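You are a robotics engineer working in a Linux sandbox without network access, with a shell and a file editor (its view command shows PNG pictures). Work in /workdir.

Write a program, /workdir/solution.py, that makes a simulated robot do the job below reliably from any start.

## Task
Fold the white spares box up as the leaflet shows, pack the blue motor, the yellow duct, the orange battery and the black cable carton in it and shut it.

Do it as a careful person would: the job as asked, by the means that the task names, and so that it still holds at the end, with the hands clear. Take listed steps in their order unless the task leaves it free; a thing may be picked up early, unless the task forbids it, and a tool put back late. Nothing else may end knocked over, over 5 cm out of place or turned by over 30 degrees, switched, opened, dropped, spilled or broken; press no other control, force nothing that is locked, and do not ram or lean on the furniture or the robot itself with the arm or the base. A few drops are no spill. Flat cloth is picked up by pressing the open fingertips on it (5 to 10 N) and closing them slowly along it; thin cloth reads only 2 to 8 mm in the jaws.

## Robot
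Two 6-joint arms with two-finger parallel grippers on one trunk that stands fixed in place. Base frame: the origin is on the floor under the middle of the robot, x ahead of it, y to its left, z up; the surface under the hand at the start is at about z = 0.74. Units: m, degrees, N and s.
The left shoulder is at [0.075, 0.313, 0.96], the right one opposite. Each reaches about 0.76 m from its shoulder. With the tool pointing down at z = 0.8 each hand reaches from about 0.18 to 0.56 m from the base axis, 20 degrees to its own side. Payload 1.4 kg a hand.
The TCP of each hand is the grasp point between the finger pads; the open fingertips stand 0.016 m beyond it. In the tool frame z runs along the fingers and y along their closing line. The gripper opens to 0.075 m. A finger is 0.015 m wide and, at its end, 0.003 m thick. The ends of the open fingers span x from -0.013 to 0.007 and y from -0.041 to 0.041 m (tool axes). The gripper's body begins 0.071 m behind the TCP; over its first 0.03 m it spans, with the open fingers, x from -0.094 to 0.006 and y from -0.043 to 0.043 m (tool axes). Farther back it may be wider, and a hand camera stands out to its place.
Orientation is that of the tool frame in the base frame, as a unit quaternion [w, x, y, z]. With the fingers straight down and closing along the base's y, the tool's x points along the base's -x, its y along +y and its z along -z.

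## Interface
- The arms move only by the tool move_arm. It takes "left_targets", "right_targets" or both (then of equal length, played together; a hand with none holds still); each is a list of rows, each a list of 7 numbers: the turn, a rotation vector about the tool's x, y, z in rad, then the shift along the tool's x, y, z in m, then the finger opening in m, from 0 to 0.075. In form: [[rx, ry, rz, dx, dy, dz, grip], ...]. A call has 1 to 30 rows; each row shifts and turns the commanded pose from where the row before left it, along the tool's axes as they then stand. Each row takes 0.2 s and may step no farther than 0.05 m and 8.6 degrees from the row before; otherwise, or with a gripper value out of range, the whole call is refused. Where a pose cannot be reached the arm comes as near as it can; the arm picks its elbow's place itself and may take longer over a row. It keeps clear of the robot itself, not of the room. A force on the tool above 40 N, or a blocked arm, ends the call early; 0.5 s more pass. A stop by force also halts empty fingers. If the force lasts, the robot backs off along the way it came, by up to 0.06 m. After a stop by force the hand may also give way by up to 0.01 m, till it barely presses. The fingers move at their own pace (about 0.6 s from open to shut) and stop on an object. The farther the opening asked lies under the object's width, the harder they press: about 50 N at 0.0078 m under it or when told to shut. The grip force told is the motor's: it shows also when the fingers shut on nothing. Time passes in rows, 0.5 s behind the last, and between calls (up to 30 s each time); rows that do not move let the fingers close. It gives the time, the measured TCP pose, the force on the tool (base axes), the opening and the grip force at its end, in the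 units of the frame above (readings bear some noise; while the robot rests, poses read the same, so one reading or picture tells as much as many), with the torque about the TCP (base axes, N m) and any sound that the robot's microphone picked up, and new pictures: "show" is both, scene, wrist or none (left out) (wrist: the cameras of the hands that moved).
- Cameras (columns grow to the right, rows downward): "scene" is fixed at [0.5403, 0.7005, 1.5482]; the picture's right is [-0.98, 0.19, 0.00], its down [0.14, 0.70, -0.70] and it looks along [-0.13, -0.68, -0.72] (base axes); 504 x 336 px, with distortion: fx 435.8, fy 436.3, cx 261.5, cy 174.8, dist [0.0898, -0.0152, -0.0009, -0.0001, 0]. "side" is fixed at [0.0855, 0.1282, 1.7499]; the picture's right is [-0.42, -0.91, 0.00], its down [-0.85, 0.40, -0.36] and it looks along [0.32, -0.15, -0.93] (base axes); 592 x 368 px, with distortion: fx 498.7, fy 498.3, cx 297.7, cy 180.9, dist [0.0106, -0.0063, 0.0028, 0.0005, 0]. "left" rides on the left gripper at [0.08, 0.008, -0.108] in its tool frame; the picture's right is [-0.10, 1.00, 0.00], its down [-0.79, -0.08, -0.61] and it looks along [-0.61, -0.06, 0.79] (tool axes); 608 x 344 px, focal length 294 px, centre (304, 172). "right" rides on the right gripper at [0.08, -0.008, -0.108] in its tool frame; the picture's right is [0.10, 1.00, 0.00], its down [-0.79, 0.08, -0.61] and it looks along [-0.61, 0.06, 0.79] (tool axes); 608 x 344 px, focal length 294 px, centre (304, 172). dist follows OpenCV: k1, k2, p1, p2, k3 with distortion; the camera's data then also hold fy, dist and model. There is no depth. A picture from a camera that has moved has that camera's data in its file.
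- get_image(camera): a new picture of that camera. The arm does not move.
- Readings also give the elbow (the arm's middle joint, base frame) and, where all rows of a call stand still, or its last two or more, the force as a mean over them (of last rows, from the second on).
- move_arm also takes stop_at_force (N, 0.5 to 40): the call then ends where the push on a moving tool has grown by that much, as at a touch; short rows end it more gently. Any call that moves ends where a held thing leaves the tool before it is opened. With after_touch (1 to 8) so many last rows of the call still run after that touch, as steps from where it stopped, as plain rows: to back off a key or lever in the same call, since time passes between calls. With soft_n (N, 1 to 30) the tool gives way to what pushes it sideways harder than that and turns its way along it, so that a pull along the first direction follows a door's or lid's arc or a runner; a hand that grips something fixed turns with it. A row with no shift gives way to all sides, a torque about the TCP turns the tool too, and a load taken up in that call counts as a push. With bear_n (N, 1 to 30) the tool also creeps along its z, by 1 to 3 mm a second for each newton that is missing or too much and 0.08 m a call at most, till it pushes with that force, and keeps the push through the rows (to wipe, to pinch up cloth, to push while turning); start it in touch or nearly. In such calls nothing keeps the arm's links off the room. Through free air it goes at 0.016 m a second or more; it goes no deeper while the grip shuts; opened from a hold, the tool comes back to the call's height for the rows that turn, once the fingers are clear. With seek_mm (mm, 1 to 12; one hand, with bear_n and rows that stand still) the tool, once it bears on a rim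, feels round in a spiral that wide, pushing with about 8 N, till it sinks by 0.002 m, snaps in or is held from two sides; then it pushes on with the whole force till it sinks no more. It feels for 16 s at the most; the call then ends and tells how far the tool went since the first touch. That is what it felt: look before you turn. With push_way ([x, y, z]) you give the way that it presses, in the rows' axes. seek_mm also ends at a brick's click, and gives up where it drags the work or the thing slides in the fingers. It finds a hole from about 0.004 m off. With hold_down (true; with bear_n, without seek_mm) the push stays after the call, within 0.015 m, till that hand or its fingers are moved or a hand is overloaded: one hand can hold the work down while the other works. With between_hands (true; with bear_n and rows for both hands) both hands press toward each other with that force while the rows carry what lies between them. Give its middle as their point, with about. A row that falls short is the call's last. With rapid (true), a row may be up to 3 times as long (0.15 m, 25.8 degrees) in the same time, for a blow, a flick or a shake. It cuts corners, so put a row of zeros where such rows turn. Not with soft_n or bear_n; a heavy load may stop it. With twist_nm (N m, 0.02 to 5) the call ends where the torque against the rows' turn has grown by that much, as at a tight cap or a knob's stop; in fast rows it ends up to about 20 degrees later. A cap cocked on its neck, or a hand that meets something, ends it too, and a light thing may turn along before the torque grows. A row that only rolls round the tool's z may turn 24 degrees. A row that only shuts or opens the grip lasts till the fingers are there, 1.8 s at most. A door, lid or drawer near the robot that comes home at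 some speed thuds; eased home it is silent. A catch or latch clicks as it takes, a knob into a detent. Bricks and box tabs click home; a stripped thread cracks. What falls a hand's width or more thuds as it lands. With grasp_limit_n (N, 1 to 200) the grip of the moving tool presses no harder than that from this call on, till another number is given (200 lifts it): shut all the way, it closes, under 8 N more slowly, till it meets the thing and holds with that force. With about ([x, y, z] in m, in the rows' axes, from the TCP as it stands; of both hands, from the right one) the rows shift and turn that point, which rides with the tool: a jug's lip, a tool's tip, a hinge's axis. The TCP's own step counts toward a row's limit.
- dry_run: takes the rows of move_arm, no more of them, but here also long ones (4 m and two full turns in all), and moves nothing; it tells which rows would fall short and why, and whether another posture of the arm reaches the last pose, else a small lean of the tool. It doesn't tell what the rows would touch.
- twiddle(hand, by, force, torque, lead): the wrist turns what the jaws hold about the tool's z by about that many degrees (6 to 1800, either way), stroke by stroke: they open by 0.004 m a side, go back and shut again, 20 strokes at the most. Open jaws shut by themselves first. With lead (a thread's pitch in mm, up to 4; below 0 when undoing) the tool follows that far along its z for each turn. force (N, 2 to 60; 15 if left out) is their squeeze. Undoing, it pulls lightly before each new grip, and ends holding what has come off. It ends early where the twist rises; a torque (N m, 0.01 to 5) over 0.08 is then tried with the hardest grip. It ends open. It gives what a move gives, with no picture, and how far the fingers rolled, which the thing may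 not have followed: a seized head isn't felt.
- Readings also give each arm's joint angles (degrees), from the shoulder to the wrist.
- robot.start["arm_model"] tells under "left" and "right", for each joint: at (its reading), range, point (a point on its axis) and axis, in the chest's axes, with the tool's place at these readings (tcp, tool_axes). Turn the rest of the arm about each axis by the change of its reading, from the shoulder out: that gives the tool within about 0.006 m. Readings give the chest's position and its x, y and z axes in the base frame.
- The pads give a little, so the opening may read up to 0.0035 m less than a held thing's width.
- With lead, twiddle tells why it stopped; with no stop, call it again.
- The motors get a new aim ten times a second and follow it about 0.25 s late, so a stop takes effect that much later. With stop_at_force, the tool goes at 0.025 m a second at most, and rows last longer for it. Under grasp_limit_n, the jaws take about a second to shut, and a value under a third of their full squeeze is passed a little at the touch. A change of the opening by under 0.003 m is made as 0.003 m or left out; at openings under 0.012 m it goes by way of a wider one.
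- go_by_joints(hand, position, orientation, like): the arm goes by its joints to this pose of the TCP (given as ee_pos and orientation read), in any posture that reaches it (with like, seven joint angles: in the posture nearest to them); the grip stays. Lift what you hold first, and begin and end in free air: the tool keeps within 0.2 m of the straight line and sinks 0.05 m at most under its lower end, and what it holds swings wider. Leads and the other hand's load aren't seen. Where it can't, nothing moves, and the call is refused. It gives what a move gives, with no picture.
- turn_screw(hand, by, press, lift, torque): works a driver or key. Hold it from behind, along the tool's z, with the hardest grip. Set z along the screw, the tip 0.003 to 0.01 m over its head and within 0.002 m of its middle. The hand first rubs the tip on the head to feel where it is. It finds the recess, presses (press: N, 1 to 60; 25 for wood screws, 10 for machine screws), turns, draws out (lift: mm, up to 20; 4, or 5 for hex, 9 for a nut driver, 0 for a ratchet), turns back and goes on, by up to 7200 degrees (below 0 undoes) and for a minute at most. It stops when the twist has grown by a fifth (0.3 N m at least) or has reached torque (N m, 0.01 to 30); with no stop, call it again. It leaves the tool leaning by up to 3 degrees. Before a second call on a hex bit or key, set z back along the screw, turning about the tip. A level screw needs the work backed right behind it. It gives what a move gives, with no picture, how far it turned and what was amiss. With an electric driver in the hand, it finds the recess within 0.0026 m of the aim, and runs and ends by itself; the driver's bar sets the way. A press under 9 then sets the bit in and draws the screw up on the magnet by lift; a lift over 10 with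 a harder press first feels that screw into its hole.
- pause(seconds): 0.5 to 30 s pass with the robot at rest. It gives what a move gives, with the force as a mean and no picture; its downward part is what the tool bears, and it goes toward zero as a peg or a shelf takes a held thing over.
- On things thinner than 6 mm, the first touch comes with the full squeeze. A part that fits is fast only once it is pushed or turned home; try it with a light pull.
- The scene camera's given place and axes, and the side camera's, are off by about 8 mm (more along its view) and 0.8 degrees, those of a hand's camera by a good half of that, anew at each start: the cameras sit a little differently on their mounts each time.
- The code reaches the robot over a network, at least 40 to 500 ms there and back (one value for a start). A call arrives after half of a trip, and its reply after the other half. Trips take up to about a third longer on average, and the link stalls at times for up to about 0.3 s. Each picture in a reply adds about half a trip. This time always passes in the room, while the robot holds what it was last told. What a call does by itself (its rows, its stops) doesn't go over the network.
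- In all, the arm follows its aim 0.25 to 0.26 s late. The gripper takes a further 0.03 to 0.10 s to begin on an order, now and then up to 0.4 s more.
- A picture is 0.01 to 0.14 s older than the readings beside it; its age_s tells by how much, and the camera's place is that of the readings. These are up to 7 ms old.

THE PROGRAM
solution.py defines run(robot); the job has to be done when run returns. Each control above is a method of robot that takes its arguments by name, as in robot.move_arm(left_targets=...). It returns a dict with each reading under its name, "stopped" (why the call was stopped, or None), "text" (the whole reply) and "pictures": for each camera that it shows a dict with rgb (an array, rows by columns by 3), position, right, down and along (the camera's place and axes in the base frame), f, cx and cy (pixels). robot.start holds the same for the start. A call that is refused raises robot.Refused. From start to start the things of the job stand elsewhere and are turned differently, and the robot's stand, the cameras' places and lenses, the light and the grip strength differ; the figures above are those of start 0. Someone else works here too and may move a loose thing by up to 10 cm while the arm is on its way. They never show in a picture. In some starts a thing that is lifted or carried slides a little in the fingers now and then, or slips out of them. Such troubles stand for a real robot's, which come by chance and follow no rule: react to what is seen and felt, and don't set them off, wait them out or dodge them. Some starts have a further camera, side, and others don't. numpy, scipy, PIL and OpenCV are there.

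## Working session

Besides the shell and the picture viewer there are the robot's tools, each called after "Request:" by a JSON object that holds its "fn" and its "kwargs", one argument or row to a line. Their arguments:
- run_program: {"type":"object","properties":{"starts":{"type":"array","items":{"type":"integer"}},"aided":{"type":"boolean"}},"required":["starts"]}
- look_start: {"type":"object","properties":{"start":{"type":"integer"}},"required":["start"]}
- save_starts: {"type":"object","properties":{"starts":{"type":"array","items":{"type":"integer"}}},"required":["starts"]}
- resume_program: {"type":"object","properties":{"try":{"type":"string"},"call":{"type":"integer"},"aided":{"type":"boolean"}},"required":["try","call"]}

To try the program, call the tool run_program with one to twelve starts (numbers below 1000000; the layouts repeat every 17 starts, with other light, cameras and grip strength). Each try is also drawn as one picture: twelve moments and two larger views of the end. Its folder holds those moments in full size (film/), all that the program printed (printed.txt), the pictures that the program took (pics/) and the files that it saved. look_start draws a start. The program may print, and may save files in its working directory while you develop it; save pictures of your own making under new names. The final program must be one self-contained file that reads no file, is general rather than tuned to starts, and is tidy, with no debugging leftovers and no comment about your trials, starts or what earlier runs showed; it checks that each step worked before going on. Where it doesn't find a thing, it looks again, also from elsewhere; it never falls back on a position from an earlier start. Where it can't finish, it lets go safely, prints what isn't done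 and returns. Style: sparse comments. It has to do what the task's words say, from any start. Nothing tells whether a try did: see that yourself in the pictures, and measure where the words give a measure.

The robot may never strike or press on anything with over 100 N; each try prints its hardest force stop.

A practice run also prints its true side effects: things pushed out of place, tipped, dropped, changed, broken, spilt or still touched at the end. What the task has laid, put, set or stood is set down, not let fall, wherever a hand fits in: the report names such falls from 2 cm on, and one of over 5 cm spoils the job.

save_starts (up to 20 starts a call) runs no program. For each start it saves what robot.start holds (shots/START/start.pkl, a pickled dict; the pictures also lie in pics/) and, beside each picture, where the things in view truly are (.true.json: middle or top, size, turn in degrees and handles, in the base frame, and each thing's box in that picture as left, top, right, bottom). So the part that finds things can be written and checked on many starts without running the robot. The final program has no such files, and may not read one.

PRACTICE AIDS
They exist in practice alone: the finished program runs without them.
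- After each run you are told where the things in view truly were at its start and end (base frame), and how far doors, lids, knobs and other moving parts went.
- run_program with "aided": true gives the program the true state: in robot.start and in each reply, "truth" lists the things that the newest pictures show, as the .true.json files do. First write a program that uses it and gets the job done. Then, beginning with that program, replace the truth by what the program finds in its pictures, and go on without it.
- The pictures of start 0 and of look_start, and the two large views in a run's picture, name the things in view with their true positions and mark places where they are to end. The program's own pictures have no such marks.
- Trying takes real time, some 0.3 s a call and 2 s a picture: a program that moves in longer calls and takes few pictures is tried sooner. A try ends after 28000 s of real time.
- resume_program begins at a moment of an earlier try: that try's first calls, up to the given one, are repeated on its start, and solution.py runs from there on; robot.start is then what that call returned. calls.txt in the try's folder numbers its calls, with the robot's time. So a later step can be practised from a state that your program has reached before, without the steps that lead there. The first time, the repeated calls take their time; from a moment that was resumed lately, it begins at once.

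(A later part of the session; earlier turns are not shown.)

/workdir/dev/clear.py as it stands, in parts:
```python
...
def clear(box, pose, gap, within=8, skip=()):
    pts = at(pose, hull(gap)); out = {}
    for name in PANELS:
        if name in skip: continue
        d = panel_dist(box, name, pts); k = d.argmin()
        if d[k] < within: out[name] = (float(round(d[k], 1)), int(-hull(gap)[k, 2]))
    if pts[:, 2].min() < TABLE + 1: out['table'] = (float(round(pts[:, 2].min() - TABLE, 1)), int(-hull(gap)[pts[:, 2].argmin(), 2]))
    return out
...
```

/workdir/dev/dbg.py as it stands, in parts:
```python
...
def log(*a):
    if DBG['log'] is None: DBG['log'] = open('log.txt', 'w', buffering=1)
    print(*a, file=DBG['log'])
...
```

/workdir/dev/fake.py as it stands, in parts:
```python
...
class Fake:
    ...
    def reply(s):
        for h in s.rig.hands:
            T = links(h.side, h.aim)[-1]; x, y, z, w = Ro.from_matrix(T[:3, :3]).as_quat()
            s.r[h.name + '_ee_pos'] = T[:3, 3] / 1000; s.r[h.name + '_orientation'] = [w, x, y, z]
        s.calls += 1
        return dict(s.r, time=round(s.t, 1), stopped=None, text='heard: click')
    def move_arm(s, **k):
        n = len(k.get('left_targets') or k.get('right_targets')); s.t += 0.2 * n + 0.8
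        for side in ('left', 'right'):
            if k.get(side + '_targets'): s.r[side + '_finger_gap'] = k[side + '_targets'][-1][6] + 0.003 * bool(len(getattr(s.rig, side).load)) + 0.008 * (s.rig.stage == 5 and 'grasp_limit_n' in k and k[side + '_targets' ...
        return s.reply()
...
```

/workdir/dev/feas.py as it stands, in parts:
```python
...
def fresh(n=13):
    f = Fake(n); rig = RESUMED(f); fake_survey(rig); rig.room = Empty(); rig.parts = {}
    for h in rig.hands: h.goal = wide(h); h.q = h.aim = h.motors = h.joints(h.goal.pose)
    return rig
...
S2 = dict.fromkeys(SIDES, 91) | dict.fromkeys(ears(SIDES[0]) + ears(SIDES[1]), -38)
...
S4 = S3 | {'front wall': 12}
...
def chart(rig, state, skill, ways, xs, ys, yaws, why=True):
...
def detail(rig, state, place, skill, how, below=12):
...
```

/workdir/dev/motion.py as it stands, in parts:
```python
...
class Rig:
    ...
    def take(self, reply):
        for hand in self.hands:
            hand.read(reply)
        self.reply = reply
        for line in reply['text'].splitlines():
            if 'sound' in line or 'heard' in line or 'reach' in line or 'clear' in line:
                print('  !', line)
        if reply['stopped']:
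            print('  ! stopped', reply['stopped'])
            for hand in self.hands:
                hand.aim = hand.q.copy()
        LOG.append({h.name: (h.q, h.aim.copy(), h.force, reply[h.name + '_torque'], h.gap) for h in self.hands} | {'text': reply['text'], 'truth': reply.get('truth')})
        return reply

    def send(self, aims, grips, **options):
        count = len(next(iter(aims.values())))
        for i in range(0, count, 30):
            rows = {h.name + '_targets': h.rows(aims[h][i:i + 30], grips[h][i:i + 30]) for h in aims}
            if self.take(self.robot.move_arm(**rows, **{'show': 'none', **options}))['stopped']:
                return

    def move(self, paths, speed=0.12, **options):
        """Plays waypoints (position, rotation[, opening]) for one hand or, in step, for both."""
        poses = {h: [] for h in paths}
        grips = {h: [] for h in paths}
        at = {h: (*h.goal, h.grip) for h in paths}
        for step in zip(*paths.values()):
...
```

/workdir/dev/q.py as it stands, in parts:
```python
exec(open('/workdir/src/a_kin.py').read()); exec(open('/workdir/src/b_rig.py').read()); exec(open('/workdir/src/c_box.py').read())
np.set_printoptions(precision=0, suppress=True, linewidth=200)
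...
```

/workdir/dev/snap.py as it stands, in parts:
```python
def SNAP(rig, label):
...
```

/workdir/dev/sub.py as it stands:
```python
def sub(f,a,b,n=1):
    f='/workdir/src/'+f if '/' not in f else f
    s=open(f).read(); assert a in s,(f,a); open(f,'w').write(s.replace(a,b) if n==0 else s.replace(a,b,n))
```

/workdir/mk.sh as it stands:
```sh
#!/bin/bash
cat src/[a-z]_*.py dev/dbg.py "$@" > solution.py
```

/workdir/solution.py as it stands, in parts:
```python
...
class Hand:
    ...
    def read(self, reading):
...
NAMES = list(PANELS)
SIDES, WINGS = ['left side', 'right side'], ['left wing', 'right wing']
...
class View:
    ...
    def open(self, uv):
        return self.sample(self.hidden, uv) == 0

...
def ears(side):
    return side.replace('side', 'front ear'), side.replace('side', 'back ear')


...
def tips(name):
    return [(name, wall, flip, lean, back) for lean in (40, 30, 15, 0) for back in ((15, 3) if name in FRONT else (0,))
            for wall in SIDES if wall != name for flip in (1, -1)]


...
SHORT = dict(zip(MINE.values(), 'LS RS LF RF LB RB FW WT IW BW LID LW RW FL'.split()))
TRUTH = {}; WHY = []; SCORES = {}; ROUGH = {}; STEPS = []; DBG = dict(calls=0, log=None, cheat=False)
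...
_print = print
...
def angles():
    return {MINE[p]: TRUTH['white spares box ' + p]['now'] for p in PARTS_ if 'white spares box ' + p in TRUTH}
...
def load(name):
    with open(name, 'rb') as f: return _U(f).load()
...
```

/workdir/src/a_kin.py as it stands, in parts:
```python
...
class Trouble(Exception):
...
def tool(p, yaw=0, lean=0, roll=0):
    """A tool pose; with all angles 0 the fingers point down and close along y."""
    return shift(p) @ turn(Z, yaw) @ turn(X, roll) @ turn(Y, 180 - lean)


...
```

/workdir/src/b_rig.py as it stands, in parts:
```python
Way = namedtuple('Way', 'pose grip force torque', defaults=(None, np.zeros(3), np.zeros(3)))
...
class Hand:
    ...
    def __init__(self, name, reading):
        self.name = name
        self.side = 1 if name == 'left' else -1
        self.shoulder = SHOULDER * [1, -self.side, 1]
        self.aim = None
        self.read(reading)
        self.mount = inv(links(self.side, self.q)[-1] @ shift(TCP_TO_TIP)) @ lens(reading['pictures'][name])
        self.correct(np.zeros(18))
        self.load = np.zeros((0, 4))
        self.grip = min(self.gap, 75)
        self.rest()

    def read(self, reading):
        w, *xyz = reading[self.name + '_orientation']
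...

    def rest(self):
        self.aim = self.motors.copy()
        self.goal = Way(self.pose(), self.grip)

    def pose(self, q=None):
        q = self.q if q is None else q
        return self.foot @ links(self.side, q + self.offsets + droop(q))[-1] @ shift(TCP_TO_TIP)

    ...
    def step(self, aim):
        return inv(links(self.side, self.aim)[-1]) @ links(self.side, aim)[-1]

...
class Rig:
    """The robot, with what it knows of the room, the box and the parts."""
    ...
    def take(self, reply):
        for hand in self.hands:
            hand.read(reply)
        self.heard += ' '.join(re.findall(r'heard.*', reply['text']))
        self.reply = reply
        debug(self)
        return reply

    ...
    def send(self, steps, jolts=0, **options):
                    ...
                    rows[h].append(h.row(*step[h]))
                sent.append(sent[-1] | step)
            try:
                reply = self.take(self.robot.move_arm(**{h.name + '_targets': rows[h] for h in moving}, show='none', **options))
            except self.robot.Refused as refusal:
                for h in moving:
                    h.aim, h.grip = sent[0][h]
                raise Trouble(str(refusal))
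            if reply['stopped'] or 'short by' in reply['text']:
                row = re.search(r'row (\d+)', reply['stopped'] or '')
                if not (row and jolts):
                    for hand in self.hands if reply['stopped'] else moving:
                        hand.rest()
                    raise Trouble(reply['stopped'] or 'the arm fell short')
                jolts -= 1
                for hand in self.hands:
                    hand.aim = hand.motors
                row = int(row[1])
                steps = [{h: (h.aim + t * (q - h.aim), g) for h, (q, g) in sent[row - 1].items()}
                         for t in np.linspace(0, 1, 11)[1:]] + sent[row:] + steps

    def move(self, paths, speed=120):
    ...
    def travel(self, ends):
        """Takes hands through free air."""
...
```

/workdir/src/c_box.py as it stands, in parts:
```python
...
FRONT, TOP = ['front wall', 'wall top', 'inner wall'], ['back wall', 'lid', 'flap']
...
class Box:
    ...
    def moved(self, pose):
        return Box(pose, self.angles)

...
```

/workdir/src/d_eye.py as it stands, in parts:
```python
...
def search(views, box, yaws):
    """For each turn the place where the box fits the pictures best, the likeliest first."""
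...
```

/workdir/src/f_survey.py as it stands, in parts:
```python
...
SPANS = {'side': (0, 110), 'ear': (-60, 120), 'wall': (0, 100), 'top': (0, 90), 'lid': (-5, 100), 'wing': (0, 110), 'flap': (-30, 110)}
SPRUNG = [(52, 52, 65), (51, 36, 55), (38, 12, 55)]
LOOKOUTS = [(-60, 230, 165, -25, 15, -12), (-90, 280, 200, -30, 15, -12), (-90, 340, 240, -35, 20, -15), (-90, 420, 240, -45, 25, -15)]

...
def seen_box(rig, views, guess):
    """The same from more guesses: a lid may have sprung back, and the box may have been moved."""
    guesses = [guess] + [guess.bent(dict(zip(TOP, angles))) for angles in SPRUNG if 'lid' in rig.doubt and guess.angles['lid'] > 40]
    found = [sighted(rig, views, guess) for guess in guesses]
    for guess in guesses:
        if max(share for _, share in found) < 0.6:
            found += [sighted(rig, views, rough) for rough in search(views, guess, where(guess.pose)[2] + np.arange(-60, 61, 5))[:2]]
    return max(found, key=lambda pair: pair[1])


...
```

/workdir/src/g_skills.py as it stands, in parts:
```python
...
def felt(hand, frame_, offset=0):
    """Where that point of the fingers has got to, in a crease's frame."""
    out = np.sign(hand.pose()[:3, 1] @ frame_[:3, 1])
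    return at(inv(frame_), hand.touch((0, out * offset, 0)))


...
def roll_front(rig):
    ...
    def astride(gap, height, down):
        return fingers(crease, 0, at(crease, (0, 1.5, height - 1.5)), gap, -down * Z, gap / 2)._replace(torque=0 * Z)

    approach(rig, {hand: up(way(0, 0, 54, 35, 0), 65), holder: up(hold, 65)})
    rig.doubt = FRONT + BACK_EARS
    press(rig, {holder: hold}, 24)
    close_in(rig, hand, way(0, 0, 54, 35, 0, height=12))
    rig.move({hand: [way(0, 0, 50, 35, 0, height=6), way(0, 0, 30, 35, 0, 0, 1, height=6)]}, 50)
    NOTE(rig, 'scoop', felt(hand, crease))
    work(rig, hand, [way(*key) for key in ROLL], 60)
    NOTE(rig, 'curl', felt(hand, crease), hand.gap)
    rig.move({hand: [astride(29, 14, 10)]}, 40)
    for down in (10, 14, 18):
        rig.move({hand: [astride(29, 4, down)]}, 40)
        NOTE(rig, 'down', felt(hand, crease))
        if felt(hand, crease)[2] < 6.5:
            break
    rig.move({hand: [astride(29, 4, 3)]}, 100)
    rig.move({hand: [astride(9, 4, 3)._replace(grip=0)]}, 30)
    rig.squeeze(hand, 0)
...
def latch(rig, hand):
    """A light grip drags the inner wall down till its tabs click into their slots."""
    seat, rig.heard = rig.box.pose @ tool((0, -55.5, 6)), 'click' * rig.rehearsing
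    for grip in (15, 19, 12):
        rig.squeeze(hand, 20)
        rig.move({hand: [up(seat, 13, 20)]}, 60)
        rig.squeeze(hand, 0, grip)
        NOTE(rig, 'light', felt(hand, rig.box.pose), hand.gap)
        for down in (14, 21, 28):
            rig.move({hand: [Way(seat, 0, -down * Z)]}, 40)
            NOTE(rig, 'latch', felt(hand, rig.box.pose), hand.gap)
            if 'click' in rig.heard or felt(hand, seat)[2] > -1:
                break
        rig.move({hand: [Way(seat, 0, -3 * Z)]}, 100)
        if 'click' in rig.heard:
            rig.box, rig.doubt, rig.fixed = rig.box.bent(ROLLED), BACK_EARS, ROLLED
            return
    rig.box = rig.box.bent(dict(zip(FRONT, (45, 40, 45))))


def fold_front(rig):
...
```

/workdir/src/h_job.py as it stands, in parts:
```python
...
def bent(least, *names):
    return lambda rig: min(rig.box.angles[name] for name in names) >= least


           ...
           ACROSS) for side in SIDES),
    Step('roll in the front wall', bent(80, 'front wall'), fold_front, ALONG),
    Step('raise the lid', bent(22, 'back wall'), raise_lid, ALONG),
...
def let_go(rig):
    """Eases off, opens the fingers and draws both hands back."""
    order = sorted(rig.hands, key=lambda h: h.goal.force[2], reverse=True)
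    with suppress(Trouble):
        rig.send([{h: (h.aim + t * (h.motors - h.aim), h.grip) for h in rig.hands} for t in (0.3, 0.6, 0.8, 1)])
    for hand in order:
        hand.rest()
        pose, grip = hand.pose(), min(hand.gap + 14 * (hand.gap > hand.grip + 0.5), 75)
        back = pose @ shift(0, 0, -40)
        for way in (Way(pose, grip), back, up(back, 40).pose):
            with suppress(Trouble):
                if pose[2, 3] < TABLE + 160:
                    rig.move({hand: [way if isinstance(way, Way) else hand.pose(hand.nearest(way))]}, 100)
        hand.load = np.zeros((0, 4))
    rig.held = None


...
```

```bash
cd /workdir; export OMP_NUM_THREADS=1 OPENBLAS_NUM_THREADS=1; (timeout 1500 python3 dev/fake.py 0 1 2 3 4 5 6 7 8 > /tmp/fa.txt 2>&1 &) ; (timeout 1500 python3 dev/fake.py 9 10 11 12 13 14 15 16 > /tmp/fb.txt 2>&1 &) ; for d in runs/059_start*; do echo "== $d"; awk '/stage 5/{f=1} /stage 6/{f=0} f' $d/log.txt | grep -v "==" | cut -c1-130 | grep -v "^ *!.*click" | awk '{printf "%s |", $0} END{print ""}' | sed 's/  */ /g' | cut -c1-1100; done
```

```text
== runs/059_start0
 513.1 move to [390. -10. 0.] swing (left left side 1 15) | 537.3 look [391.7 -4.3 0.9] share 0.83 off [ 0.7 1.2 -0.3] | 537.3 roll in the front wall 1 | 554.2 pressed [-10.4 1.2 -4.8] | ! 556.9 left hand out of reach, approached as far as the arm can: row 10 (row 10: the arm would meet the other arm; short by 0.0 |>> Trying to roll in the front wall: the arm fell short. | ! 561.2 left hand out of reach, approached as far as the arm can: row 1 (row 1: the arm would meet the other arm; short by 0.005 | ! 562.3 right hand out of reach, approached as far as the arm can: row 2 (row 2: the arm would meet the other arm; short by 0.01 | ! 563.2 right hand out of reach, approached as far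 as the arm can: row 1 (row 1: the arm would meet the other arm; short by 0.01 | 571.2 look [380.2 -27.6 -1.1] share 0.81 off [1.4 0.9 0.6] LB 92/91 RB 92/91? FW 9/10 WT 2/0 IW 1/0 | 571.2 roll in the front wall 1 | 587.1 pressed [-8.2 2.7 -4.8] | 593.2 scoop [ 28.8 135.9 -1.9] | ! stopped 594.3 stopped in row 2 (right hand): the force on the tool passed its limit at 40 N (the readings are from after the s | 
== runs/059_start1
 512.8 move to [390. -10. 0.] swing (left left side 1 15) | 541.7 look [390.5 -1.9 1.3] share 0.85 off [1.1 0.2 1. ] | 541.7 roll in the front wall 1 | 558.8 pressed [-3.3 -3.6 -0.7] | 572.9 look [395. 2.9 3.2] share 0.85 off [2.6 0.9 0.9] LB 92/90 RB 92/91? FW 15/19 WT 5/1 IW 3/0 | 584.0 pressed [-5.7 15.7 -7.9] | 589.5 scoop [ 0.4 78.9 4.8] | 594.9 curl [ 1. -14.5 39.3] 34.7 | 598.0 down [ 1.8 -9. 3.3] | 601.1 squeezed [1.2 1.3 4. ] 8.4 | 604.8 light [ 3.4 -60.2 18.5] 9.0 | 606.7 latch [ 3. -60.4 16.9] 9.2 | 615.4 look [394.2 1.5 3.3] share 0.79 off [1.9 1.6 1. ] LB 91/90 RB 92/91? |
== runs/059_start10

== runs/059_start15
 644.3 move to [390. -10. -10.] swing (right right side 1 15) | 669.0 look [390.7 -7.2 -9.8] share 0.82 off [ 0.6 -0.5 0.3] | 669.0 roll in the front wall 0.90 | 686.7 pressed [-5.6 -3.7 -1. ] | 701.8 look [387.3 -7.1 -10. ] share 0.81 off [ 1.1 -0.3 0.1] LB 97/96 RB 94/92? FW 21/20 WT -1/1 IW -1/0 | 713.8 pressed [-8.7 9. -6.2] | 719.5 scoop [ 0.9 78.6 4.7] | 725.0 curl [ 2.1 -14.9 26.2] 34.8 | 727.7 down [ 1.8 -10.9 2.9] | 731.0 squeezed [ 1.5 -1.8 3.7] 8.9 | 735.4 light [ 0.6 -57.3 18.3] 8.9 | 737.3 latch [ 0.6 -57.9 17. ] 9.1 | 748.2 look [386.3 -7.9 -9.8] share 0.77 off [ 0.1 -0.3 0.3] LB 96/96 RB 94/92? |
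== runs/059_start2
 515.3 move to [390. -10. 0.] swing (left left side 1 30) | 545.5 look [391.7 -11. 0.5] share 0.71 off [ 2. 0.1 -0.3] | 545.5 roll in the front wall 1 | 564.0 pressed [-3.7 -6.8 0.3] | 579.5 look [392. -11.6 0.9] share 0.71 off [2.2 0.4 0.1] LB 92/91 RB 92/91? FW 17/19 WT 3/1 IW 1/0 | 592.5 pressed [-8.5 7.2 -4.5] | 599.3 scoop [ 4.6 80.4 4.3] | 604.4 curl [ 6.1 -12.9 47.3] 35.0 | 607.6 down [ 5.4 -11.4 42.7] | 608.8 down [ 6.7 -10.7 40.1] | 610.1 down [ 9.5 -12.6 38.2] | 613.8 squeezed [ 3.7 -4.8 45.5] 0.00 | 622.5 look [392.5 -11.1 1.2] share 0.57 off [2.8 2. 0.4] LB 93/91 RB 94/91? FW 100/52 WT -3/48 IW -1/12 |
== runs/059_start3
 443.1 move to [390. -10. 0.] swing (right right side 1 15) | 472.1 look [391.5 -10. -0.1] share 0.80 off [ 0.5 0.6 -0.2] | 472.1 roll in the front wall 1 | 490.9 pressed [-4.7 -7.2 -0.2] | 505.9 look [390.2 -10.2 0.1] share 0.80 off [ 0.2 0.4 -0. ] LB 96/95 RB 96/95? FW 19/20 WT 2/1 IW -0/-0 | 516.9 pressed [-4.8 5.4 -2.9] | 523.1 scoop [ 0.3 81.9 2.1] | 528.1 curl [ 4. -7. 45.9] 32.9 | ! stopped 530.9 stopped in row 2 (right hand): the force on the tool passed its limit at 40 N (the readings are from after the s | ! stopped 532.1 stopped in row 1 (right hand): the held thing left the tool; the commanded pose is now the measured one | 537.1 down [ 3.6 -9.7 4. ] | 540.2 squeezed [ 3.8 -1.2 4.9] 8.4 | 544.3 light [ 0.3 -56.9 16.7] 8.9 | 546.2 latch [ 0.1 -58.7 15.6] 8.9 | 555.4 look [389.7 -9.8 0.4] share 0.77 off [0.7 1.8 0.3] LB 96/95 RB 97/95 |
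== runs/059_start4
 650.6 move to [390. -10. 0.] swing (right left side -1 15) | 685.9 look [391.7 -8.4 -0.5] share 0.82 off [-0.3 0.1 -0. ] | 685.9 roll in the front wall 0.97 | 709.5 pressed [ -8.9 -10.1 -2.3] | 725.4 look [390.4 -7.4 0.1] share 0.83 off [0.4 1. 0.6] LB 99/96 RB 96/96? FW 20/20 WT 1/1 IW -1/-0 | 740.7 pressed [-9.1 3.1 -1.7] | 748.4 scoop [ 4.6 82.9 2. ] | 753.6 curl [ 7.9 -6. 42.5] 35.8 | 757.3 down [ 8. -7.2 34.6] | ! stopped 758.6 stopped in row 2 (right hand): the force on the tool passed its limit at 40 N (the readings are from after the s | 762.0 down [ 7.2 -9.3 2.1] | 766.1 squeezed [6.8 0.5 3.6] 8.5 | 771.4 light [ 2. -60. 13.3] 9.0 | 773.7 latch [ 1.9 -60.5 9.7] 9.5 | 784.9 look [389.4 -8.9 0.3] share 0.80 off [0.4 0.5 0.7] LB 96/96 RB 96/96? |
== runs/059_start5

== runs/059_start6
 451.7 move to [390. -10. 0.] swing (right left side -1 15) | 474.9 look [391.9 -10.2 -0.1] share 0.69 off [-0.5 0.9 0.5] | 474.9 roll in the front wall 0.91 | 489.1 pressed [-2. -1. -0.5] | 502.3 look [391.1 -9.5 0. ] share 0.68 off [-0.3 1.7 0.5] LB 97/96 RB 93/92? FW 18/19 WT 1/1 IW 0/-0 | 511.4 pressed [-6.4 7.8 -3.7] | 513.7 scoop [ 1.3 80.2 3.7] | 518.6 curl [ -0.3 -14.2 26.2] 34.2 | ! stopped 520.4 stopped in row 4 (right hand): the held thing left the tool; the commanded pose is now the measured one | 524.7 down [-2.7 -8.3 3.4] | 527.5 squeezed [-1.9 0.8 4. ] 8.4 | 530.9 light [ 3.5 -58.3 17.7] 9.1 | 532.7 latch [ 3.9 -59.9 5.9] 9.5 | 540.7 look [391.8 -11.2 0.3] share 0.69 off [0.4 2. 0.8] LB 96/96 RB 93/92? |
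== runs/059_start7

== runs/059_start8

== runs/059_start9
```

```bash
cd /workdir; export OMP_NUM_THREADS=1 OPENBLAS_NUM_THREADS=1; cat > /tmp/d3.py <<'E'
exec(open('/workdir/solution.py').read())
for s,ts in ((0,(571.2,)),(1,(572.9,)),(15,(701.8,)),(6,(502.3,)),(2,(579.5,622.5)),(3,(505.9,)),(4,(725.4,))):
  for t in ts:
    rig,v,g,b,tr=load(f'/workdir/runs/059_start{s}/look_{t:07.1f}.pkl'); TRUTH.clear(); TRUTH.update(tr); a=angles()
    _print(s,t,*[f'{SHORT[n]} {b.angles[n]:.1f}/{a[n]:.1f}' for n in NAMES[1:10]])
E
python3 /tmp/d3.py; grep -A8 "593.2 scoop" runs/059_start0/log.txt | cut -c1-200; cat dev/snap.py dev/e.py
```

```text
0 571.2 LS 87.5/87.4 RS 89.4/89.4 LF 88.5/90.1 RF 92.1/93.2 LB 91.8/90.7 RB 92.2/90.7 FW 9.0/10.1 WT 1.6/0.5 IW 1.2/0.0
1 572.9 LS 86.9/87.2 RS 81.3/81.0 LF 92.2/93.6 RF 94.8/95.9 LB 91.9/90.5 RB 92.5/91.4 FW 14.9/18.6 WT 5.1/0.9 IW 3.4/0.5
15 701.8 LS 84.3/84.5 RS 90.3/90.5 LF 88.8/88.1 RF 90.1/89.8 LB 97.4/96.3 RB 93.9/92.2 FW 21.3/19.5 WT -1.2/1.2 IW -0.7/0.1
6 502.3 LS 87.8/87.4 RS 90.6/89.9 LF 89.2/89.8 RF 89.4/89.6 LB 97.5/95.8 RB 92.8/92.1 FW 18.2/19.0 WT 1.5/1.1 IW 0.3/-0.0
2 579.5 LS 84.1/84.2 RS 85.7/84.8 LF 94.5/94.9 RF 89.7/91.2 LB 92.2/90.8 RB 92.3/90.7 FW 17.5/19.3 WT 2.6/0.9 IW 0.7/0.1
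2 622.5 LS 89.8/90.0 RS 91.9/90.2 LF 96.0/95.8 RF 89.2/91.9 LB 93.3/90.8 RB 94.0/90.6 FW 99.7/52.3 WT -3.0/48.0 IW -1.4/12.0
3 505.9 LS 84.9/84.7 RS 90.2/90.1 LF 90.5/90.1 RF 89.3/89.5 LB 95.6/95.1 RB 96.1/95.4 FW 18.9/19.5 WT 1.5/0.9 IW -0.2/-0.0
4 725.4 LS 84.4/84.7 RS 91.0/90.4 LF 89.9/91.0 RF 89.8/90.5 LB 98.7/96.3 RB 96.4/95.8 FW 19.5/19.5 WT 1.0/1.1 IW -1.0/-0.0
  593.2 scoop [ 28.8 135.9  -1.9]
  ! stopped 594.3 stopped in row 2 (right hand): the force on the tool passed its limit at 40 N (the readings are from after the stop); th
  601.0 curl [  3.9 -14.6  25.6] 33.9
  603.7 down [  4.6 -11.1   1. ]
  606.8 squeezed [ 4.6 -1.5  2.8] 8.6
  610.4 light [  1.2 -58.3  13.8] 9.0
  ! 612.3 heard: click, click
  612.3 latch [  0.6 -59.1   3.1] 9.4
  621.3 look [380.4 -27.   -1. ] share 0.80 off [2.6 1.4 0.7] LB 90/91 RB 92/90

def SNAP(rig, label):
    if rig.rehearsing: return
    out = []
    for name in (*rig.eyes, 'left', 'right'):
        v = rig.view(name); uv = v.pixels(rig.box.rim()); uv = uv[uv[:, 0] > -1e3]; H, W = v.white.shape
        lo = np.clip(uv.min(0) - 25, 0, (W - 40, H - 40)).astype(int); hi = np.clip(uv.max(0) + 25, lo + 40, (W, H)).astype(int)
        z = min(600 / (hi[0] - lo[0]), 380 / (hi[1] - lo[1]), 5)
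        I = cv2.resize(np.uint8(v.rgb[lo[1]:hi[1], lo[0]:hi[0], ::-1]), None, fx=z, fy=z, interpolation=cv2.INTER_CUBIC)
        T = np.zeros((380, 600, 3), np.uint8); T[:I.shape[0], :I.shape[1]] = I[:380, :600]; out.append(T)
    out += [0 * out[0]] * (len(out) % 2)
    cv2.imwrite(f'snap_{label}.png', np.vstack([np.hstack(out[i:i + 2]) for i in range(0, len(out), 2)]))
    a = angles(); log('  snap', label, *[f'{SHORT[n]}={a[n]:.0f}' + '?' * (TRUTH['white spares box ' + next(p for p in PARTS_ if MINE[p] == n)]['when'] < rig.reply['time']) for n in NAMES if n in a])
DBG.update(most=2)
_rf = shut_lid
def shut_lid(rig, *a):
    if not rig.rehearsing: DBG.update(trace='LB BW LID FL left right', split=2)
    try: _rf(rig, *a)
    finally: DBG.update(trace='', split=0)
JOB[-1] = JOB[-1]._replace(skill=shut_lid)
```

```bash
cd /workdir; cat /tmp/fa.txt /tmp/fb.txt; cat > dev/q8.py <<'E'
def run(robot):
    rig = Rig(robot); rig.reply = robot.start; h = rig.right
    def show(label, r): log(label, np.array(r['right_ee_pos']) * 1000, np.array(r['left_ee_pos']) * 1000, r['time'], '|', r['stopped'], '|', [l for l in r['text'].splitlines() if ': [' not in l and 'finger' not in l][:6])
    for k in range(3):
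        rig.travel({h: Way(tool((330, -150 - 40 * k, 815), 0, 0), 20)})
        show('at', rig.reply)
        r = robot.move_arm(right_targets=[[0, 0, 0, 0.02, 0, 0, 0.02]] * 10, show='none'); show('short', r)
        r = robot.move_arm(right_targets=[[0, 0, 0, -0.02, 0, 0, 0.02]] * 2, show='none'); show('back 40', r)
        for j in range(3):
            r = robot.move_arm(right_targets=[[0, 0, 0, 0, 0, d, 0.02] for d in (-0.005, -0.005, 0.005, 0.005)], stop_at_force=0.5, show='none'); show('wiggle', r)
        rig.take(r); h.rest(); rig.left.rest()
E
./mk.sh dev/q8.py
```

```text
0 time 644 calls 313 cpu 58 {'parks': 1, 'moves': 7}
1 time 677 calls 335 cpu 63 {'parks': 3, 'moves': 7}
9 time 680 calls 332 cpu 71 {'parks': 2, 'moves': 8}
10 time 703 calls 348 cpu 46 {'parks': 2, 'moves': 10}
```

Request:
{"fn": "run_program", "kwargs": {
  "starts": [4],
  "aided": true
}}

```text
start 4: the program ran to its end; ended at 31 s after 18 calls; force stops 0; side effects: none; picture: runs/071_start4/film.png
truly, at the start (base frame, m): white spares box middle [0.444, -0.065, 0.741], turned -107.0 degrees; blue motor middle [0.565, 0.163, 0.754], turned 112.0 degrees; white spares box inside top [0.445, -0.065, 0.743], turned -107.0 degrees; yellow duct middle [0.453, 0.17, 0.753], turned -113.0 degrees; orange battery middle [0.469, -0.282, 0.75], turned 101.0 degrees; black cable carton middle [0.638, -0.285, 0.749], turned -123.0 degrees; guard ring nut middle [0.41, 0.435, 0.746], turned -90.0 degrees; desk fan motor middle [0.41, 0.52, 0.778], turned -90.0 degrees; spinner nut middle [0.415, 0.355, 0.749], turned -90.0 degrees; front guard middle [0.565, 0.395, 0.767], turned -90.0 degrees; propeller middle [0.577, 0.565, 0.752], turned -75.0 degrees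; desk fan base middle [0.495, 0.735, 0.769], turned -90.0 degrees; white spares box left front ear middle [0.402, 0.076, 0.741], turned to -0.0 degrees (shut 90.0, open 0.0); white spares box right side middle [0.408, -0.181, 0.741], turned to 0.0 degrees (shut 90.0, open 0.0); white spares box right back ear middle [0.483, -0.204, 0.741], turned to 0.0 degrees (shut 90.0, open 0.0); white spares box right front ear middle [0.33, -0.157, 0.741], turned to -0.0 degrees (shut 90.0, open 0.0)
truly, at the end (base frame, m): white spares box middle [0.444, -0.065, 0.741], turned -107.0 degrees; blue motor middle [0.565, 0.163, 0.754], turned 112.0 degrees; white spares box inside top [0.445, -0.065, 0.743], turned -107.0 degrees; yellow duct middle [0.453, 0.17, 0.753], turned -113.0 degrees; orange battery middle [0.469, -0.282, 0.75], turned 101.0 degrees; black cable carton middle [0.638, -0.285, 0.749], turned -123.0 degrees; white spares box right front ear middle [0.33, -0.157, 0.741], turned to -0.0 degrees (shut 90.0, open 0.0); white spares box right side middle [0.408, -0.181, 0.741], turned to 0.0 degrees (shut 90.0, open 0.0); white spares box inner wall middle [0.322, -0.027, 0.741], turned to 0.0 degrees (shut 90.0, open 0.0); white spares box wall top middle [0.345, -0.034, 0.741], turned to -0.0 degrees (shut 90.0, open 0.0); guard ring nut middle [0.41, 0.435, 0.746], turned -90.0 degrees; white spares box front wall middle [0.368, -0.041, 0.741], turned to -0.0 degrees (shut 90.0, open 0.0); desk fan motor middle [0.41, 0.52, 0.778], turned -90.0 degrees; spinner nut middle [0.415, 0.355, 0.749], turned -90.0 degrees; white spares box right back ear middle [0.483, -0.204, 0.741], turned to 0.0 degrees (shut 90.0, open 0.0); white spares box back wall middle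 [0.52, -0.088, 0.741], turned to -0.0 degrees (shut 90.0, open 0.0)
truly, parts that move: white spares box left front ear turns from 90 (shut) to 0 (open) degrees: -0 at the start, -0 to -0 on the way, -0 at the end; white spares box right side turns from 90 (shut) to 0 (open) degrees: 0 at the start, 0 to 0 on the way, 0 at the end; white spares box right back ear turns from 90 (shut) to 0 (open) degrees: 0 at the start, 0 to 0 on the way, 0 at the end; white spares box right front ear turns from 90 (shut) to 0 (open) degrees: -0 at the start, -0 to -0 on the way, -0 at the end; white spares box front wall turns from 90 (shut) to 0 (open) degrees: -0 at the start, -0 to -0 on the way, -0 at the end; white spares box wall top turns from 90 (shut) to 0 (open) degrees: -0 at the start, -0 to -0 on the way, -0 at the end; white spares box inner wall turns from 90 (shut) to 0 (open) degrees: 0 at the start, 0 to 0 on the way, 0 at the end; white spares box back wall turns from 90 (shut) to 0 (open) degrees: -0 at the start, -0 to -0 on the way, -0 at the end
```

```bash
cd /workdir; cut -c1-520 runs/071_start4/log.txt; cat /tmp/fa.txt /tmp/fb.txt
```

```text
at [ 326.8 -148.2  830.2] [280.2 435.7 952.1] 3.2 | None | ['time: 3.2']
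short [ 173.  -150.3  830.3] [280.3 435.5 952.1] 5.8 | None | ['time: 5.8', "right hand out of reach, approached as far as the arm can: row 8 (row 8: the arm would meet the robot's body; short by 0.009 m and 0.0 degrees)"]
back 40 [ 210.  -149.8  828.8] [280.3 435.5 952.1] 7.1 | None | ['time: 7.1']
wiggle [ 210.  -149.4  828.8] [280.3 435.5 952.1] 8.2 | stopped in row 1 (right hand): the force on the tool changed by as much as was asked; the commanded pose now lies on the row's line, as far along as the tool got | ['time: 8.2', "stopped in row 1 (right hand): the force on the tool changed by as much as was asked; the commanded pose now lies on the row's line, as far along as the tool got"]
wiggle [ 211.3 -148.8  830. ] [280.3 435.5 952.1] 9.5 | stopped in row 2 (right hand): the force on the tool changed by as much as was asked; the commanded pose now lies on the row's line, as far along as the tool got | ['time: 9.5', "stopped in row 2 (right hand): the force on the tool changed by as much as was asked; the commanded pose now lies on the row's line, as far along as the tool got"]
wiggle [ 211.6 -148.4  830.8] [280.3 435.5 952.1] 10.8 | stopped in row 2 (right hand): the force on the tool changed by as much as was asked; the commanded pose now lies on the row's line, as far along as the tool got | ['time: 10.8', "stopped in row 2 (right hand): the force on the tool changed by as much as was asked; the commanded pose now lies on the row's line, as far along as the tool got"]
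  ! stopped 10.8 stopped in row 2 (right hand): the force on the tool changed by as much as was asked; the commanded pose now lies on the
at [ 327.2 -188.   828.2] [280.2 435.5 952.1] 13.3 | None | ['time: 13.3']
short [ 173.4 -191.8  826. ] [280.3 435.5 952.1] 15.8 | None | ['time: 15.8', "right hand out of reach, approached as far as the arm can: row 8 (row 8: the arm would meet the robot's body; short by 0.006 m and 0.0 degrees)"]
back 40 [ 206.3 -191.9  825.7] [280.3 435.5 952.1] 17.1 | None | ['time: 17.1']
wiggle [ 208.3 -190.7  826.9] [280.3 435.5 952.1] 18.4 | stopped in row 2 (right hand): the force on the tool changed by as much as was asked; the commanded pose now lies on the row's line, as far along as the tool got | ['time: 18.4', "stopped in row 2 (right hand): the force on the tool changed by as much as was asked; the commanded pose now lies on the row's line, as far along as the tool got"]
wiggle [ 206.9 -191.4  827.5] [280.2 435.5 952.1] 19.8 | stopped in row 2 (right hand): the force on the tool changed by as much as was asked; the commanded pose now lies on the row's line, as far along as the tool got | ['time: 19.8', "stopped in row 2 (right hand): the force on the tool changed by as much as was asked; the commanded pose now lies on the row's line, as far along as the tool got"]
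wiggle [ 207.1 -191.3  828.3] [280.3 435.5 952.1] 21.1 | stopped in row 2 (right hand): the force on the tool changed by as much as was asked; the commanded pose now lies on the row's line, as far along as the tool got | ['time: 21.1', "stopped in row 2 (right hand): the force on the tool changed by as much as was asked; the commanded pose now lies on the row's line, as far along as the tool got"]
  ! stopped 21.1 stopped in row 2 (right hand): the force on the tool changed by as much as was asked; the commanded pose now lies on the
at [ 324.8 -232.3  829. ] [280.3 435.5 952.1] 23.5 | None | ['time: 23.5']
short [ 204.2 -233.4  827.3] [280.3 435.5 952.1] 25.9 | None | ['time: 25.9', "right hand out of reach, approached as far as the arm can: row 7 (row 7: the arm would meet the robot's body; short by 0.019 m and 0.0 degrees)"]
back 40 [ 240.8 -231.5  827.2] [280.2 435.5 952.1] 27.2 | None | ['time: 27.2']
wiggle [ 243.4 -230.4  828.2] [280.3 435.5 952.1] 28.6 | stopped in row 2 (right hand): the force on the tool changed by as much as was asked; the commanded pose now lies on the row's line, as far along as the tool got | ['time: 28.6', "stopped in row 2 (right hand): the force on the tool changed by as much as was asked; the commanded pose now lies on the row's line, as far along as the tool got"]
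wiggle [ 242.7 -230.5  828.4] [280.3 435.5 952.1] 29.7 | stopped in row 1 (right hand): the force on the tool changed by as much as was asked; the commanded pose now lies on the row's line, as far along as the tool got | ['time: 29.7', "stopped in row 1 (right hand): the force on the tool changed by as much as was asked; the commanded pose now lies on the row's line, as far along as the tool got"]
wiggle [ 242.8 -231.   828.5] [280.3 435.5 952.1] 31.0 | stopped in row 1 (right hand): the force on the tool changed by as much as was asked; the commanded pose now lies on the row's line, as far along as the tool got | ['time: 31.0', "stopped in row 1 (right hand): the force on the tool changed by as much as was asked; the commanded pose now lies on the row's line, as far along as the tool got"]
  ! stopped 31.0 stopped in row 1 (right hand): the force on the tool changed by as much as was asked; the commanded pose now lies on the
0 time 644 calls 313 cpu 58 {'parks': 1, 'moves': 7}
1 time 677 calls 335 cpu 63 {'parks': 3, 'moves': 7}
2 time 691 calls 343 cpu 57 {'parks': 3, 'moves': 8}
     >> Trying to pack the black cable carton: there is no room to pack the black cable carton.
3 time 683 calls 335 cpu 44 {'parks': 2, 'moves': 8, 'troubles': 1}
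9 time 680 calls 332 cpu 71 {'parks': 2, 'moves': 8}
10 time 703 calls 348 cpu 46 {'parks': 2, 'moves': 10}
11 time 695 calls 343 cpu 47 {'parks': 3, 'moves': 8}
12 time 677 calls 332 cpu 35 {'parks': 2, 'moves': 8}
13 time 660 calls 324 cpu 37 {'parks': 2, 'moves': 7}
```

```bash
cd /workdir; cat > /tmp/ed.py <<'E'
exec(open('/workdir/dev/sub.py').read())
sub('b_rig.py', '''        self.rest()

    def read''', '''        self.rest(self.motors)

    def read''')
sub('b_rig.py', '''    def rest(self):
        self.aim = self.motors.copy()
        self.goal = Way(self.pose(), self.grip)
''', '''    def rest(self, aim):
        self.aim, self.goal = aim, Way(self.pose(), self.grip)
''')
sub('b_rig.py', '''            if reply['stopped'] or 'short by' in reply['text']:
                row = re.search(r'row (\\d+)', reply['stopped'] or '')
                if not (row and jolts):
                    for hand in self.hands if reply['stopped'] else moving:
                        hand.rest()
                    raise Trouble(reply['stopped'] or 'the arm fell short')
                jolts -= 1
                for hand in self.hands:
                    hand.aim = hand.motors
                row = int(row[1])
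                steps = [{h: (h.aim + t * (q - h.aim), g) for h, (q, g) in sent[row - 1].items()}
                         for t in np.linspace(0, 1, 11)[1:]] + sent[row:] + steps
''', '''            if reply['stopped']:
                row = re.search(r'row (\\d+)', reply['stopped'])
                for h in self.hands:
                    h.aim = h.motors
                if not (row and jolts):
                    for h in self.hands:
                        h.rest(h.aim)
                    raise Trouble(reply['stopped'])
                jolts, row = jolts - 1, int(row[1])
                steps = [{h: (h.aim + t * (q - h.aim), g) for h, (q, g) in sent[row - 1].items()}
                         for t in np.linspace(0, 1, 11)[1:]] + sent[row:] + steps
            elif short := re.findall(r'(\\w+) hand out of reach.*?row (\\d+).*?short by ([\\d.]+)', reply['text']):
                row, missing = int(short[0][1]), {name: 1000 * float(length) for name, _, length in short}
                for h in moving:
                    h.aim, h.grip = sent[row][h]
                    last = sent[row - 1][h][0]
                    h.rest(h.aim + (last - h.aim) * min(missing.get(h.name, 0) / (np.linalg.norm(h.step(last)[:3, 3]) + 0.1), 1))
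                raise Trouble('the arm fell short')
''')
sub('h_job.py', "        hand.rest()\n", "        hand.rest(hand.aim)\n")
sub('h_job.py', "bent(80, 'front wall'), fold_front", "bent(70, *FRONT), fold_front")
sub('f_survey.py', "SPRUNG = [(52, 52, 65), (51, 36, 55), (38, 12, 55)]\n", """SPRUNG = [dict(zip(names, angles)) for names, states in ((TOP, [(52, 52, 65), (51, 36, 55), (38, 12, 55)]),
                                                         (FRONT, [(20, 2, 0), (50, 20, 3), (50, 50, 55), (89, 82, 97)])) for angles in states]
""")
sub('f_survey.py', '''    """The same from more guesses: a lid may have sprung back, and the box may have been moved."""
    guesses = [guess] + [guess.bent(dict(zip(TOP, angles))) for angles in SPRUNG if 'lid' in rig.doubt and guess.angles['lid'] > 40]
''', '''    """The same from more guesses: folds may have sprung back, and the box may have been moved."""
    curled = {name for name in ('lid', 'wall top') if name in rig.doubt and guess.angles[name] > 40}
    guesses = [guess] + [guess.bent(angles) for angles in SPRUNG if curled & set(angles)]
''')
sub('g_skills.py', '''    NOTE(rig, 'scoop', felt(hand, crease))
''', '''    NOTE(rig, 'scoop', felt(hand, crease))
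    rig.heard = 'click' * rig.rehearsing
    rig.box = box if rig.rehearsing else box.bent(dict(zip(FRONT, (52, 48, 12))))
''')
sub('g_skills.py', '''    seat, rig.heard = rig.box.pose @ tool((0, -55.5, 6)), 'click' * rig.rehearsing
''', '''    seat = rig.box.pose @ tool((0, -55.5, 6))
''')
sub('g_skills.py', '''            return
    rig.box = rig.box.bent(dict(zip(FRONT, (45, 40, 45))))
''', '''            return
''')
E
python3 /tmp/ed.py; cat > dev/r.py <<'E'
_rf = roll_front
def roll_front(rig, *a):
    if not rig.rehearsing: DBG.update(trace='LS RS LF RF FW WT IW right', split=3)
    try: _rf(rig, *a)
    finally: DBG.update(trace='', split=0)
roll_front.__name__ = 'roll_front'
_NOTE = NOTE
def NOTE(rig, label, *v):
    _NOTE(rig, label, *v)
    if label == 'curl' and not rig.rehearsing: SNAP(rig, 'curl%d' % rig.reply['time'])
E
./mk.sh dev/snap.py dev/r.py; grep -n "rest()" src/*.py; sed -n '/^def roll_front/,/^def fold_front/p' src/g_skills.py; cat /tmp/fa.txt /tmp/fb.txt
```

```text
def roll_front(rig):
    """One finger raises the front wall and curls its end over, the other ends outside it; then both squeeze it home."""
    box, hand, holder = rig.box, rig.right, rig.left
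    crease, back = box.hinge('front wall'), box.hinge('back wall')
    hold = fingers(back, 35, at(back, (-25, -44, 3)))

    def way(wall, curl, out, slant, gap, across=0, inward=0, thickness=3, height=-1.5):
        top = np.interp(curl, [0, 26, 103], [0, 13, 90])
        inner = box.bent(dict(zip(FRONT, (wall, top, curl - top)))).crease('inner wall')
        return fingers(crease, slant, at(inner, (0, out, height)), gap, across * inner[:3, 2] - inward * crease[:3, 1], -gap / 2 - thickness)

    def astride(gap, height, down):
        return fingers(crease, 0, at(crease, (0, 1.5, height - 1.5)), gap, -down * Z, gap / 2)._replace(torque=0 * Z)

    approach(rig, {hand: up(way(0, 0, 54, 35, 0), 65), holder: up(hold, 65)})
    rig.doubt = FRONT + BACK_EARS
    press(rig, {holder: hold}, 24)
    close_in(rig, hand, way(0, 0, 54, 35, 0, height=12))
    rig.move({hand: [way(0, 0, 50, 35, 0, height=6), way(0, 0, 30, 35, 0, 0, 1, height=6)]}, 50)
    NOTE(rig, 'scoop', felt(hand, crease))
    rig.heard = 'click' * rig.rehearsing
    rig.box = box if rig.rehearsing else box.bent(dict(zip(FRONT, (52, 48, 12))))
    work(rig, hand, [way(*key) for key in ROLL], 60)
    NOTE(rig, 'curl', felt(hand, crease), hand.gap)
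    rig.move({hand: [astride(29, 14, 10)]}, 40)
    for down in (10, 14, 18):
        rig.move({hand: [astride(29, 4, down)]}, 40)
        NOTE(rig, 'down', felt(hand, crease))
        if felt(hand, crease)[2] < 6.5:
            break
    rig.move({hand: [astride(29, 4, 3)]}, 100)
    rig.move({hand: [astride(9, 4, 3)._replace(grip=0)]}, 30)
    rig.squeeze(hand, 0)
    NOTE(rig, 'squeezed', felt(hand, crease), hand.gap)
    if 6 < hand.gap < 14 or rig.rehearsing:
        latch(rig, hand)
    rig.squeeze(hand, 24 if rig.box.angles['front wall'] > 80 else 60)
    lift(rig, hand, height=75)
    lift(rig, holder)


def latch(rig, hand):
    """A light grip drags the inner wall down till its tabs click into their slots."""
    seat = rig.box.pose @ tool((0, -55.5, 6))
    for grip in (15, 19, 12):
        rig.squeeze(hand, 20)
        rig.move({hand: [up(seat, 13, 20)]}, 60)
        rig.squeeze(hand, 0, grip)
        NOTE(rig, 'light', felt(hand, rig.box.pose), hand.gap)
        for down in (14, 21, 28):
            rig.move({hand: [Way(seat, 0, -down * Z)]}, 40)
            NOTE(rig, 'latch', felt(hand, rig.box.pose), hand.gap)
            if 'click' in rig.heard or felt(hand, seat)[2] > -1:
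                break
        rig.move({hand: [Way(seat, 0, -3 * Z)]}, 100)
        if 'click' in rig.heard:
            rig.box, rig.doubt, rig.fixed = rig.box.bent(ROLLED), BACK_EARS, ROLLED
            return


def fold_front(rig):
0 time 644 calls 313 cpu 58 {'parks': 1, 'moves': 7}
1 time 677 calls 335 cpu 63 {'parks': 3, 'moves': 7}
2 time 691 calls 343 cpu 57 {'parks': 3, 'moves': 8}
     >> Trying to pack the black cable carton: there is no room to pack the black cable carton.
3 time 683 calls 335 cpu 44 {'parks': 2, 'moves': 8, 'troubles': 1}
4 time 677 calls 335 cpu 42 {'parks': 3, 'moves': 7}
9 time 680 calls 332 cpu 71 {'parks': 2, 'moves': 8}
10 time 703 calls 348 cpu 46 {'parks': 2, 'moves': 10}
11 time 695 calls 343 cpu 47 {'parks': 3, 'moves': 8}
12 time 677 calls 332 cpu 35 {'parks': 2, 'moves': 8}
13 time 660 calls 324 cpu 37 {'parks': 2, 'moves': 7}
14 time 689 calls 346 cpu 43 {'parks': 4, 'moves': 7}
```

```bash
cd /workdir; python3 - <<'E'
exec(open('/workdir/dev/sub.py').read())
sub('g_skills.py', '''    rig.heard = 'click' * rig.rehearsing
    rig.box = box if rig.rehearsing else box.bent(dict(zip(FRONT, (52, 48, 12))))
''', '''    rig.box, rig.heard = box.bent(dict(zip(FRONT, (52, 48, 12)))), 'click' * rig.rehearsing
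''')
E
export OMP_NUM_THREADS=1 OPENBLAS_NUM_THREADS=1; pkill -f fake.py; ./mk.sh; timeout 200 python3 dev/fake.py 16; ./mk.sh dev/snap.py dev/r.py
```

```text
     >> Trying to roll in the front wall: there is no room to roll in the front wall.
     >> Trying to roll in the front wall: there is no room to roll in the front wall.
     >> Trying to roll in the front wall: there is no room to roll in the front wall.
16 time 302 calls 143 cpu 133 {'parks': 1, 'moves': 4, 'troubles': 3}
```

```bash
cd /workdir; export OMP_NUM_THREADS=1 OPENBLAS_NUM_THREADS=1; ./mk.sh; cat > dev/f8.py <<'E'
exec(open('/workdir/dev/feas.py').read())
rig=fresh()
detail(rig,S4,(390,-10,0),roll_front,(),14)
chart(rig,S4,roll_front,[()],range(320,461,35),range(-90,61,30),(-20,-10,0,10,20))
E
python3 dev/f8.py; timeout 300 python3 dev/fake.py -v 16 | tail -n 22 | cut -c1-250
```

```text
roll_front (390, -10, 0) ()
    cl:69 right box -3.4 ('palm', 'inner wall')
      yaw -20        yaw -10        yaw 0          yaw 10         yaw 20        ys [-90, -60, -30, 0, 30, 60]
 320  . . . . . .    4 4 4 5 5 5    . . . . . .    . . . . . .    . . . . . .
 355  3 4 4 4 4 4    # # # # # #    # # # # # #    . . . 2 3 5    . . . . . .
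 390  # # # # # #    # # # # # #    # # # # # #    # # # # # #    # # # # # #
 425  # # # # # #    # # # # # #    # # # # # #    # # # # # #    7 # # # # .
 460  # # # # # #    # # # # # .    # # # # # .    # # # # . .    . . . . . .
    [('an arm would come @roll_front:1551', 30), ('an arm would come @roll_front:1552', 16), ('the right hand can@approach:47', 7), (None, 4), ('an arm would come @roll_front:1553', 2)]
  box [336.  39.  -4.] off [0. 0. 0.] near/right 180 -260 {}
  0 awkward (yellow duct)
  17.5 parked yellow duct [480.  356.    7.6]
  17.5 move to [370.  38.  80.] shove (150 0)
  34.1 move to [392.  38. 110.] shove (120 0)
  50.5 move to [392.  38. 110.] shove (120 10)
  65.9 raise the sides 0.65
  178.5 move to [392.  10.  90.] swing (left left side 1 15)
  194.1 fold in the ears of the left side 0.91
  241.5 fold in the ears of the right side 1
>> Trying to roll in the front wall: there is no room to roll in the front wall.
      [('an arm would come too near something', 120), ('the left hand cannot reach so far', 108), ('the box would touch something', 64), ('there is no room to tip box', 8)]
  294.5 awkward ()
>> Trying to roll in the front wall: there is no room to roll in the front wall.
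      [('an arm would come too near something', 120), ('the left hand cannot reach so far', 108), ('the box would touch something', 64), ('there is no room to tip box', 8)]
  299.9 awkward ()
>> Trying to roll in the front wall: there is no room to roll in the front wall.
      [('an arm would come too near something', 120), ('the left hand cannot reach so far', 108), ('the box would touch something', 64), ('there is no room to tip box', 8)]
>> debug stop
16 time 302 calls 143 cpu 137 {'parks': 1, 'moves': 4, 'troubles': 3}
```

```bash
cd /workdir; export OMP_NUM_THREADS=1 OPENBLAS_NUM_THREADS=1; cat > dev/f8.py <<'E'
exec(open('/workdir/dev/feas.py').read())
rig=fresh()
S=S2 | dict.fromkeys(ears(SIDES[0]) + ears(SIDES[1]), 90)
chart(rig,S,tip_box,tips('front wall'),range(355,461,35),range(-60,61,40),(-20,-10,0,10,20))
for how in [('front wall','right side',1,40,15),('front wall','right side',1,30,15),('front wall','left side',1,40,15),('front wall','right side',-1,40,15)]:
    detail(rig,S,(390,-10,0),tip_box,how,14)
E
python3 dev/f8.py; grep -h "move to" runs/059_start*/log.txt | head -0; python3 - <<'E'
exec(open('/workdir/solution.py').read())
import glob
f=sorted(glob.glob('/workdir/runs/*_start16/state_*.pkl')); _print(f[:2])
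E
```

```text
      yaw -20    yaw -10    yaw 0      yaw 10     yaw 20    ys [-60, -20, 20, 60]
 355  . . . .    . . 3 2    . . . 5    . . . 6    . . . 7
 390  4 5 8 6    . . 4 5    . . . .    . . . .    . . . .
 425  5 6 # #    . . 5 7    . . . .    . . . .    . . . .
 460  5 9 # #    . 2 5 #    . . . 4    . . . .    . . . .
    [('an arm would come @tip_box:1409', 40), ('an arm would come @tip_box:1408', 10), ('an arm would come @approach:47', 6), ('an ear is in the w@tip_box:1407', 6), ('the left hand cann@approach:47', 5)]
tip_box (390, -10, 0) (front wall right side 1 40 15)
    sl:73 left joints -195.1 (array([ 50.,  96.,  14., 153., 131., 175.]), array([ 0.,  0.,  0.,  1.,  0., -0.]))
    cl:61 hands -1.8 ('camera', 'fingerA')
    cl:62 told -13.1 ('fore', 'palm')
    cl:69 left box -33.4 ('fore', 'left wing')
    cl:66 left table -1.0 camera
tip_box (390, -10, 0) (front wall right side 1 30 15)
    sl:73 left joints -166.6 (array([ 49.,  93.,  14., 144., 130., 167.]), array([ 0.,  0.,  0.,  1.,  0., -0.]))
    cl:61 hands -8.1 ('camera', 'palm')
    cl:62 told -23.3 ('camera', 'palm')
    cl:69 left box -25.7 ('fore', 'left wing')
    cl:66 left table 10.0 camera
tip_box (390, -10, 0) (front wall left side 1 40 15)
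    cl:61 hands 11.5 ('wrist', 'fore')
    cl:62 told -15.2 ('wrist', 'fore')
tip_box (390, -10, 0) (front wall right side -1 40 15)
    sl:73 left joints -12.7 (array([ 39.,  79.,  14.,  84.,  86., -51.]), array([0., 0., 0., 0., 0., 0.]))
    cl:69 left box 5.0 ('fore', 'flap')
[]
```

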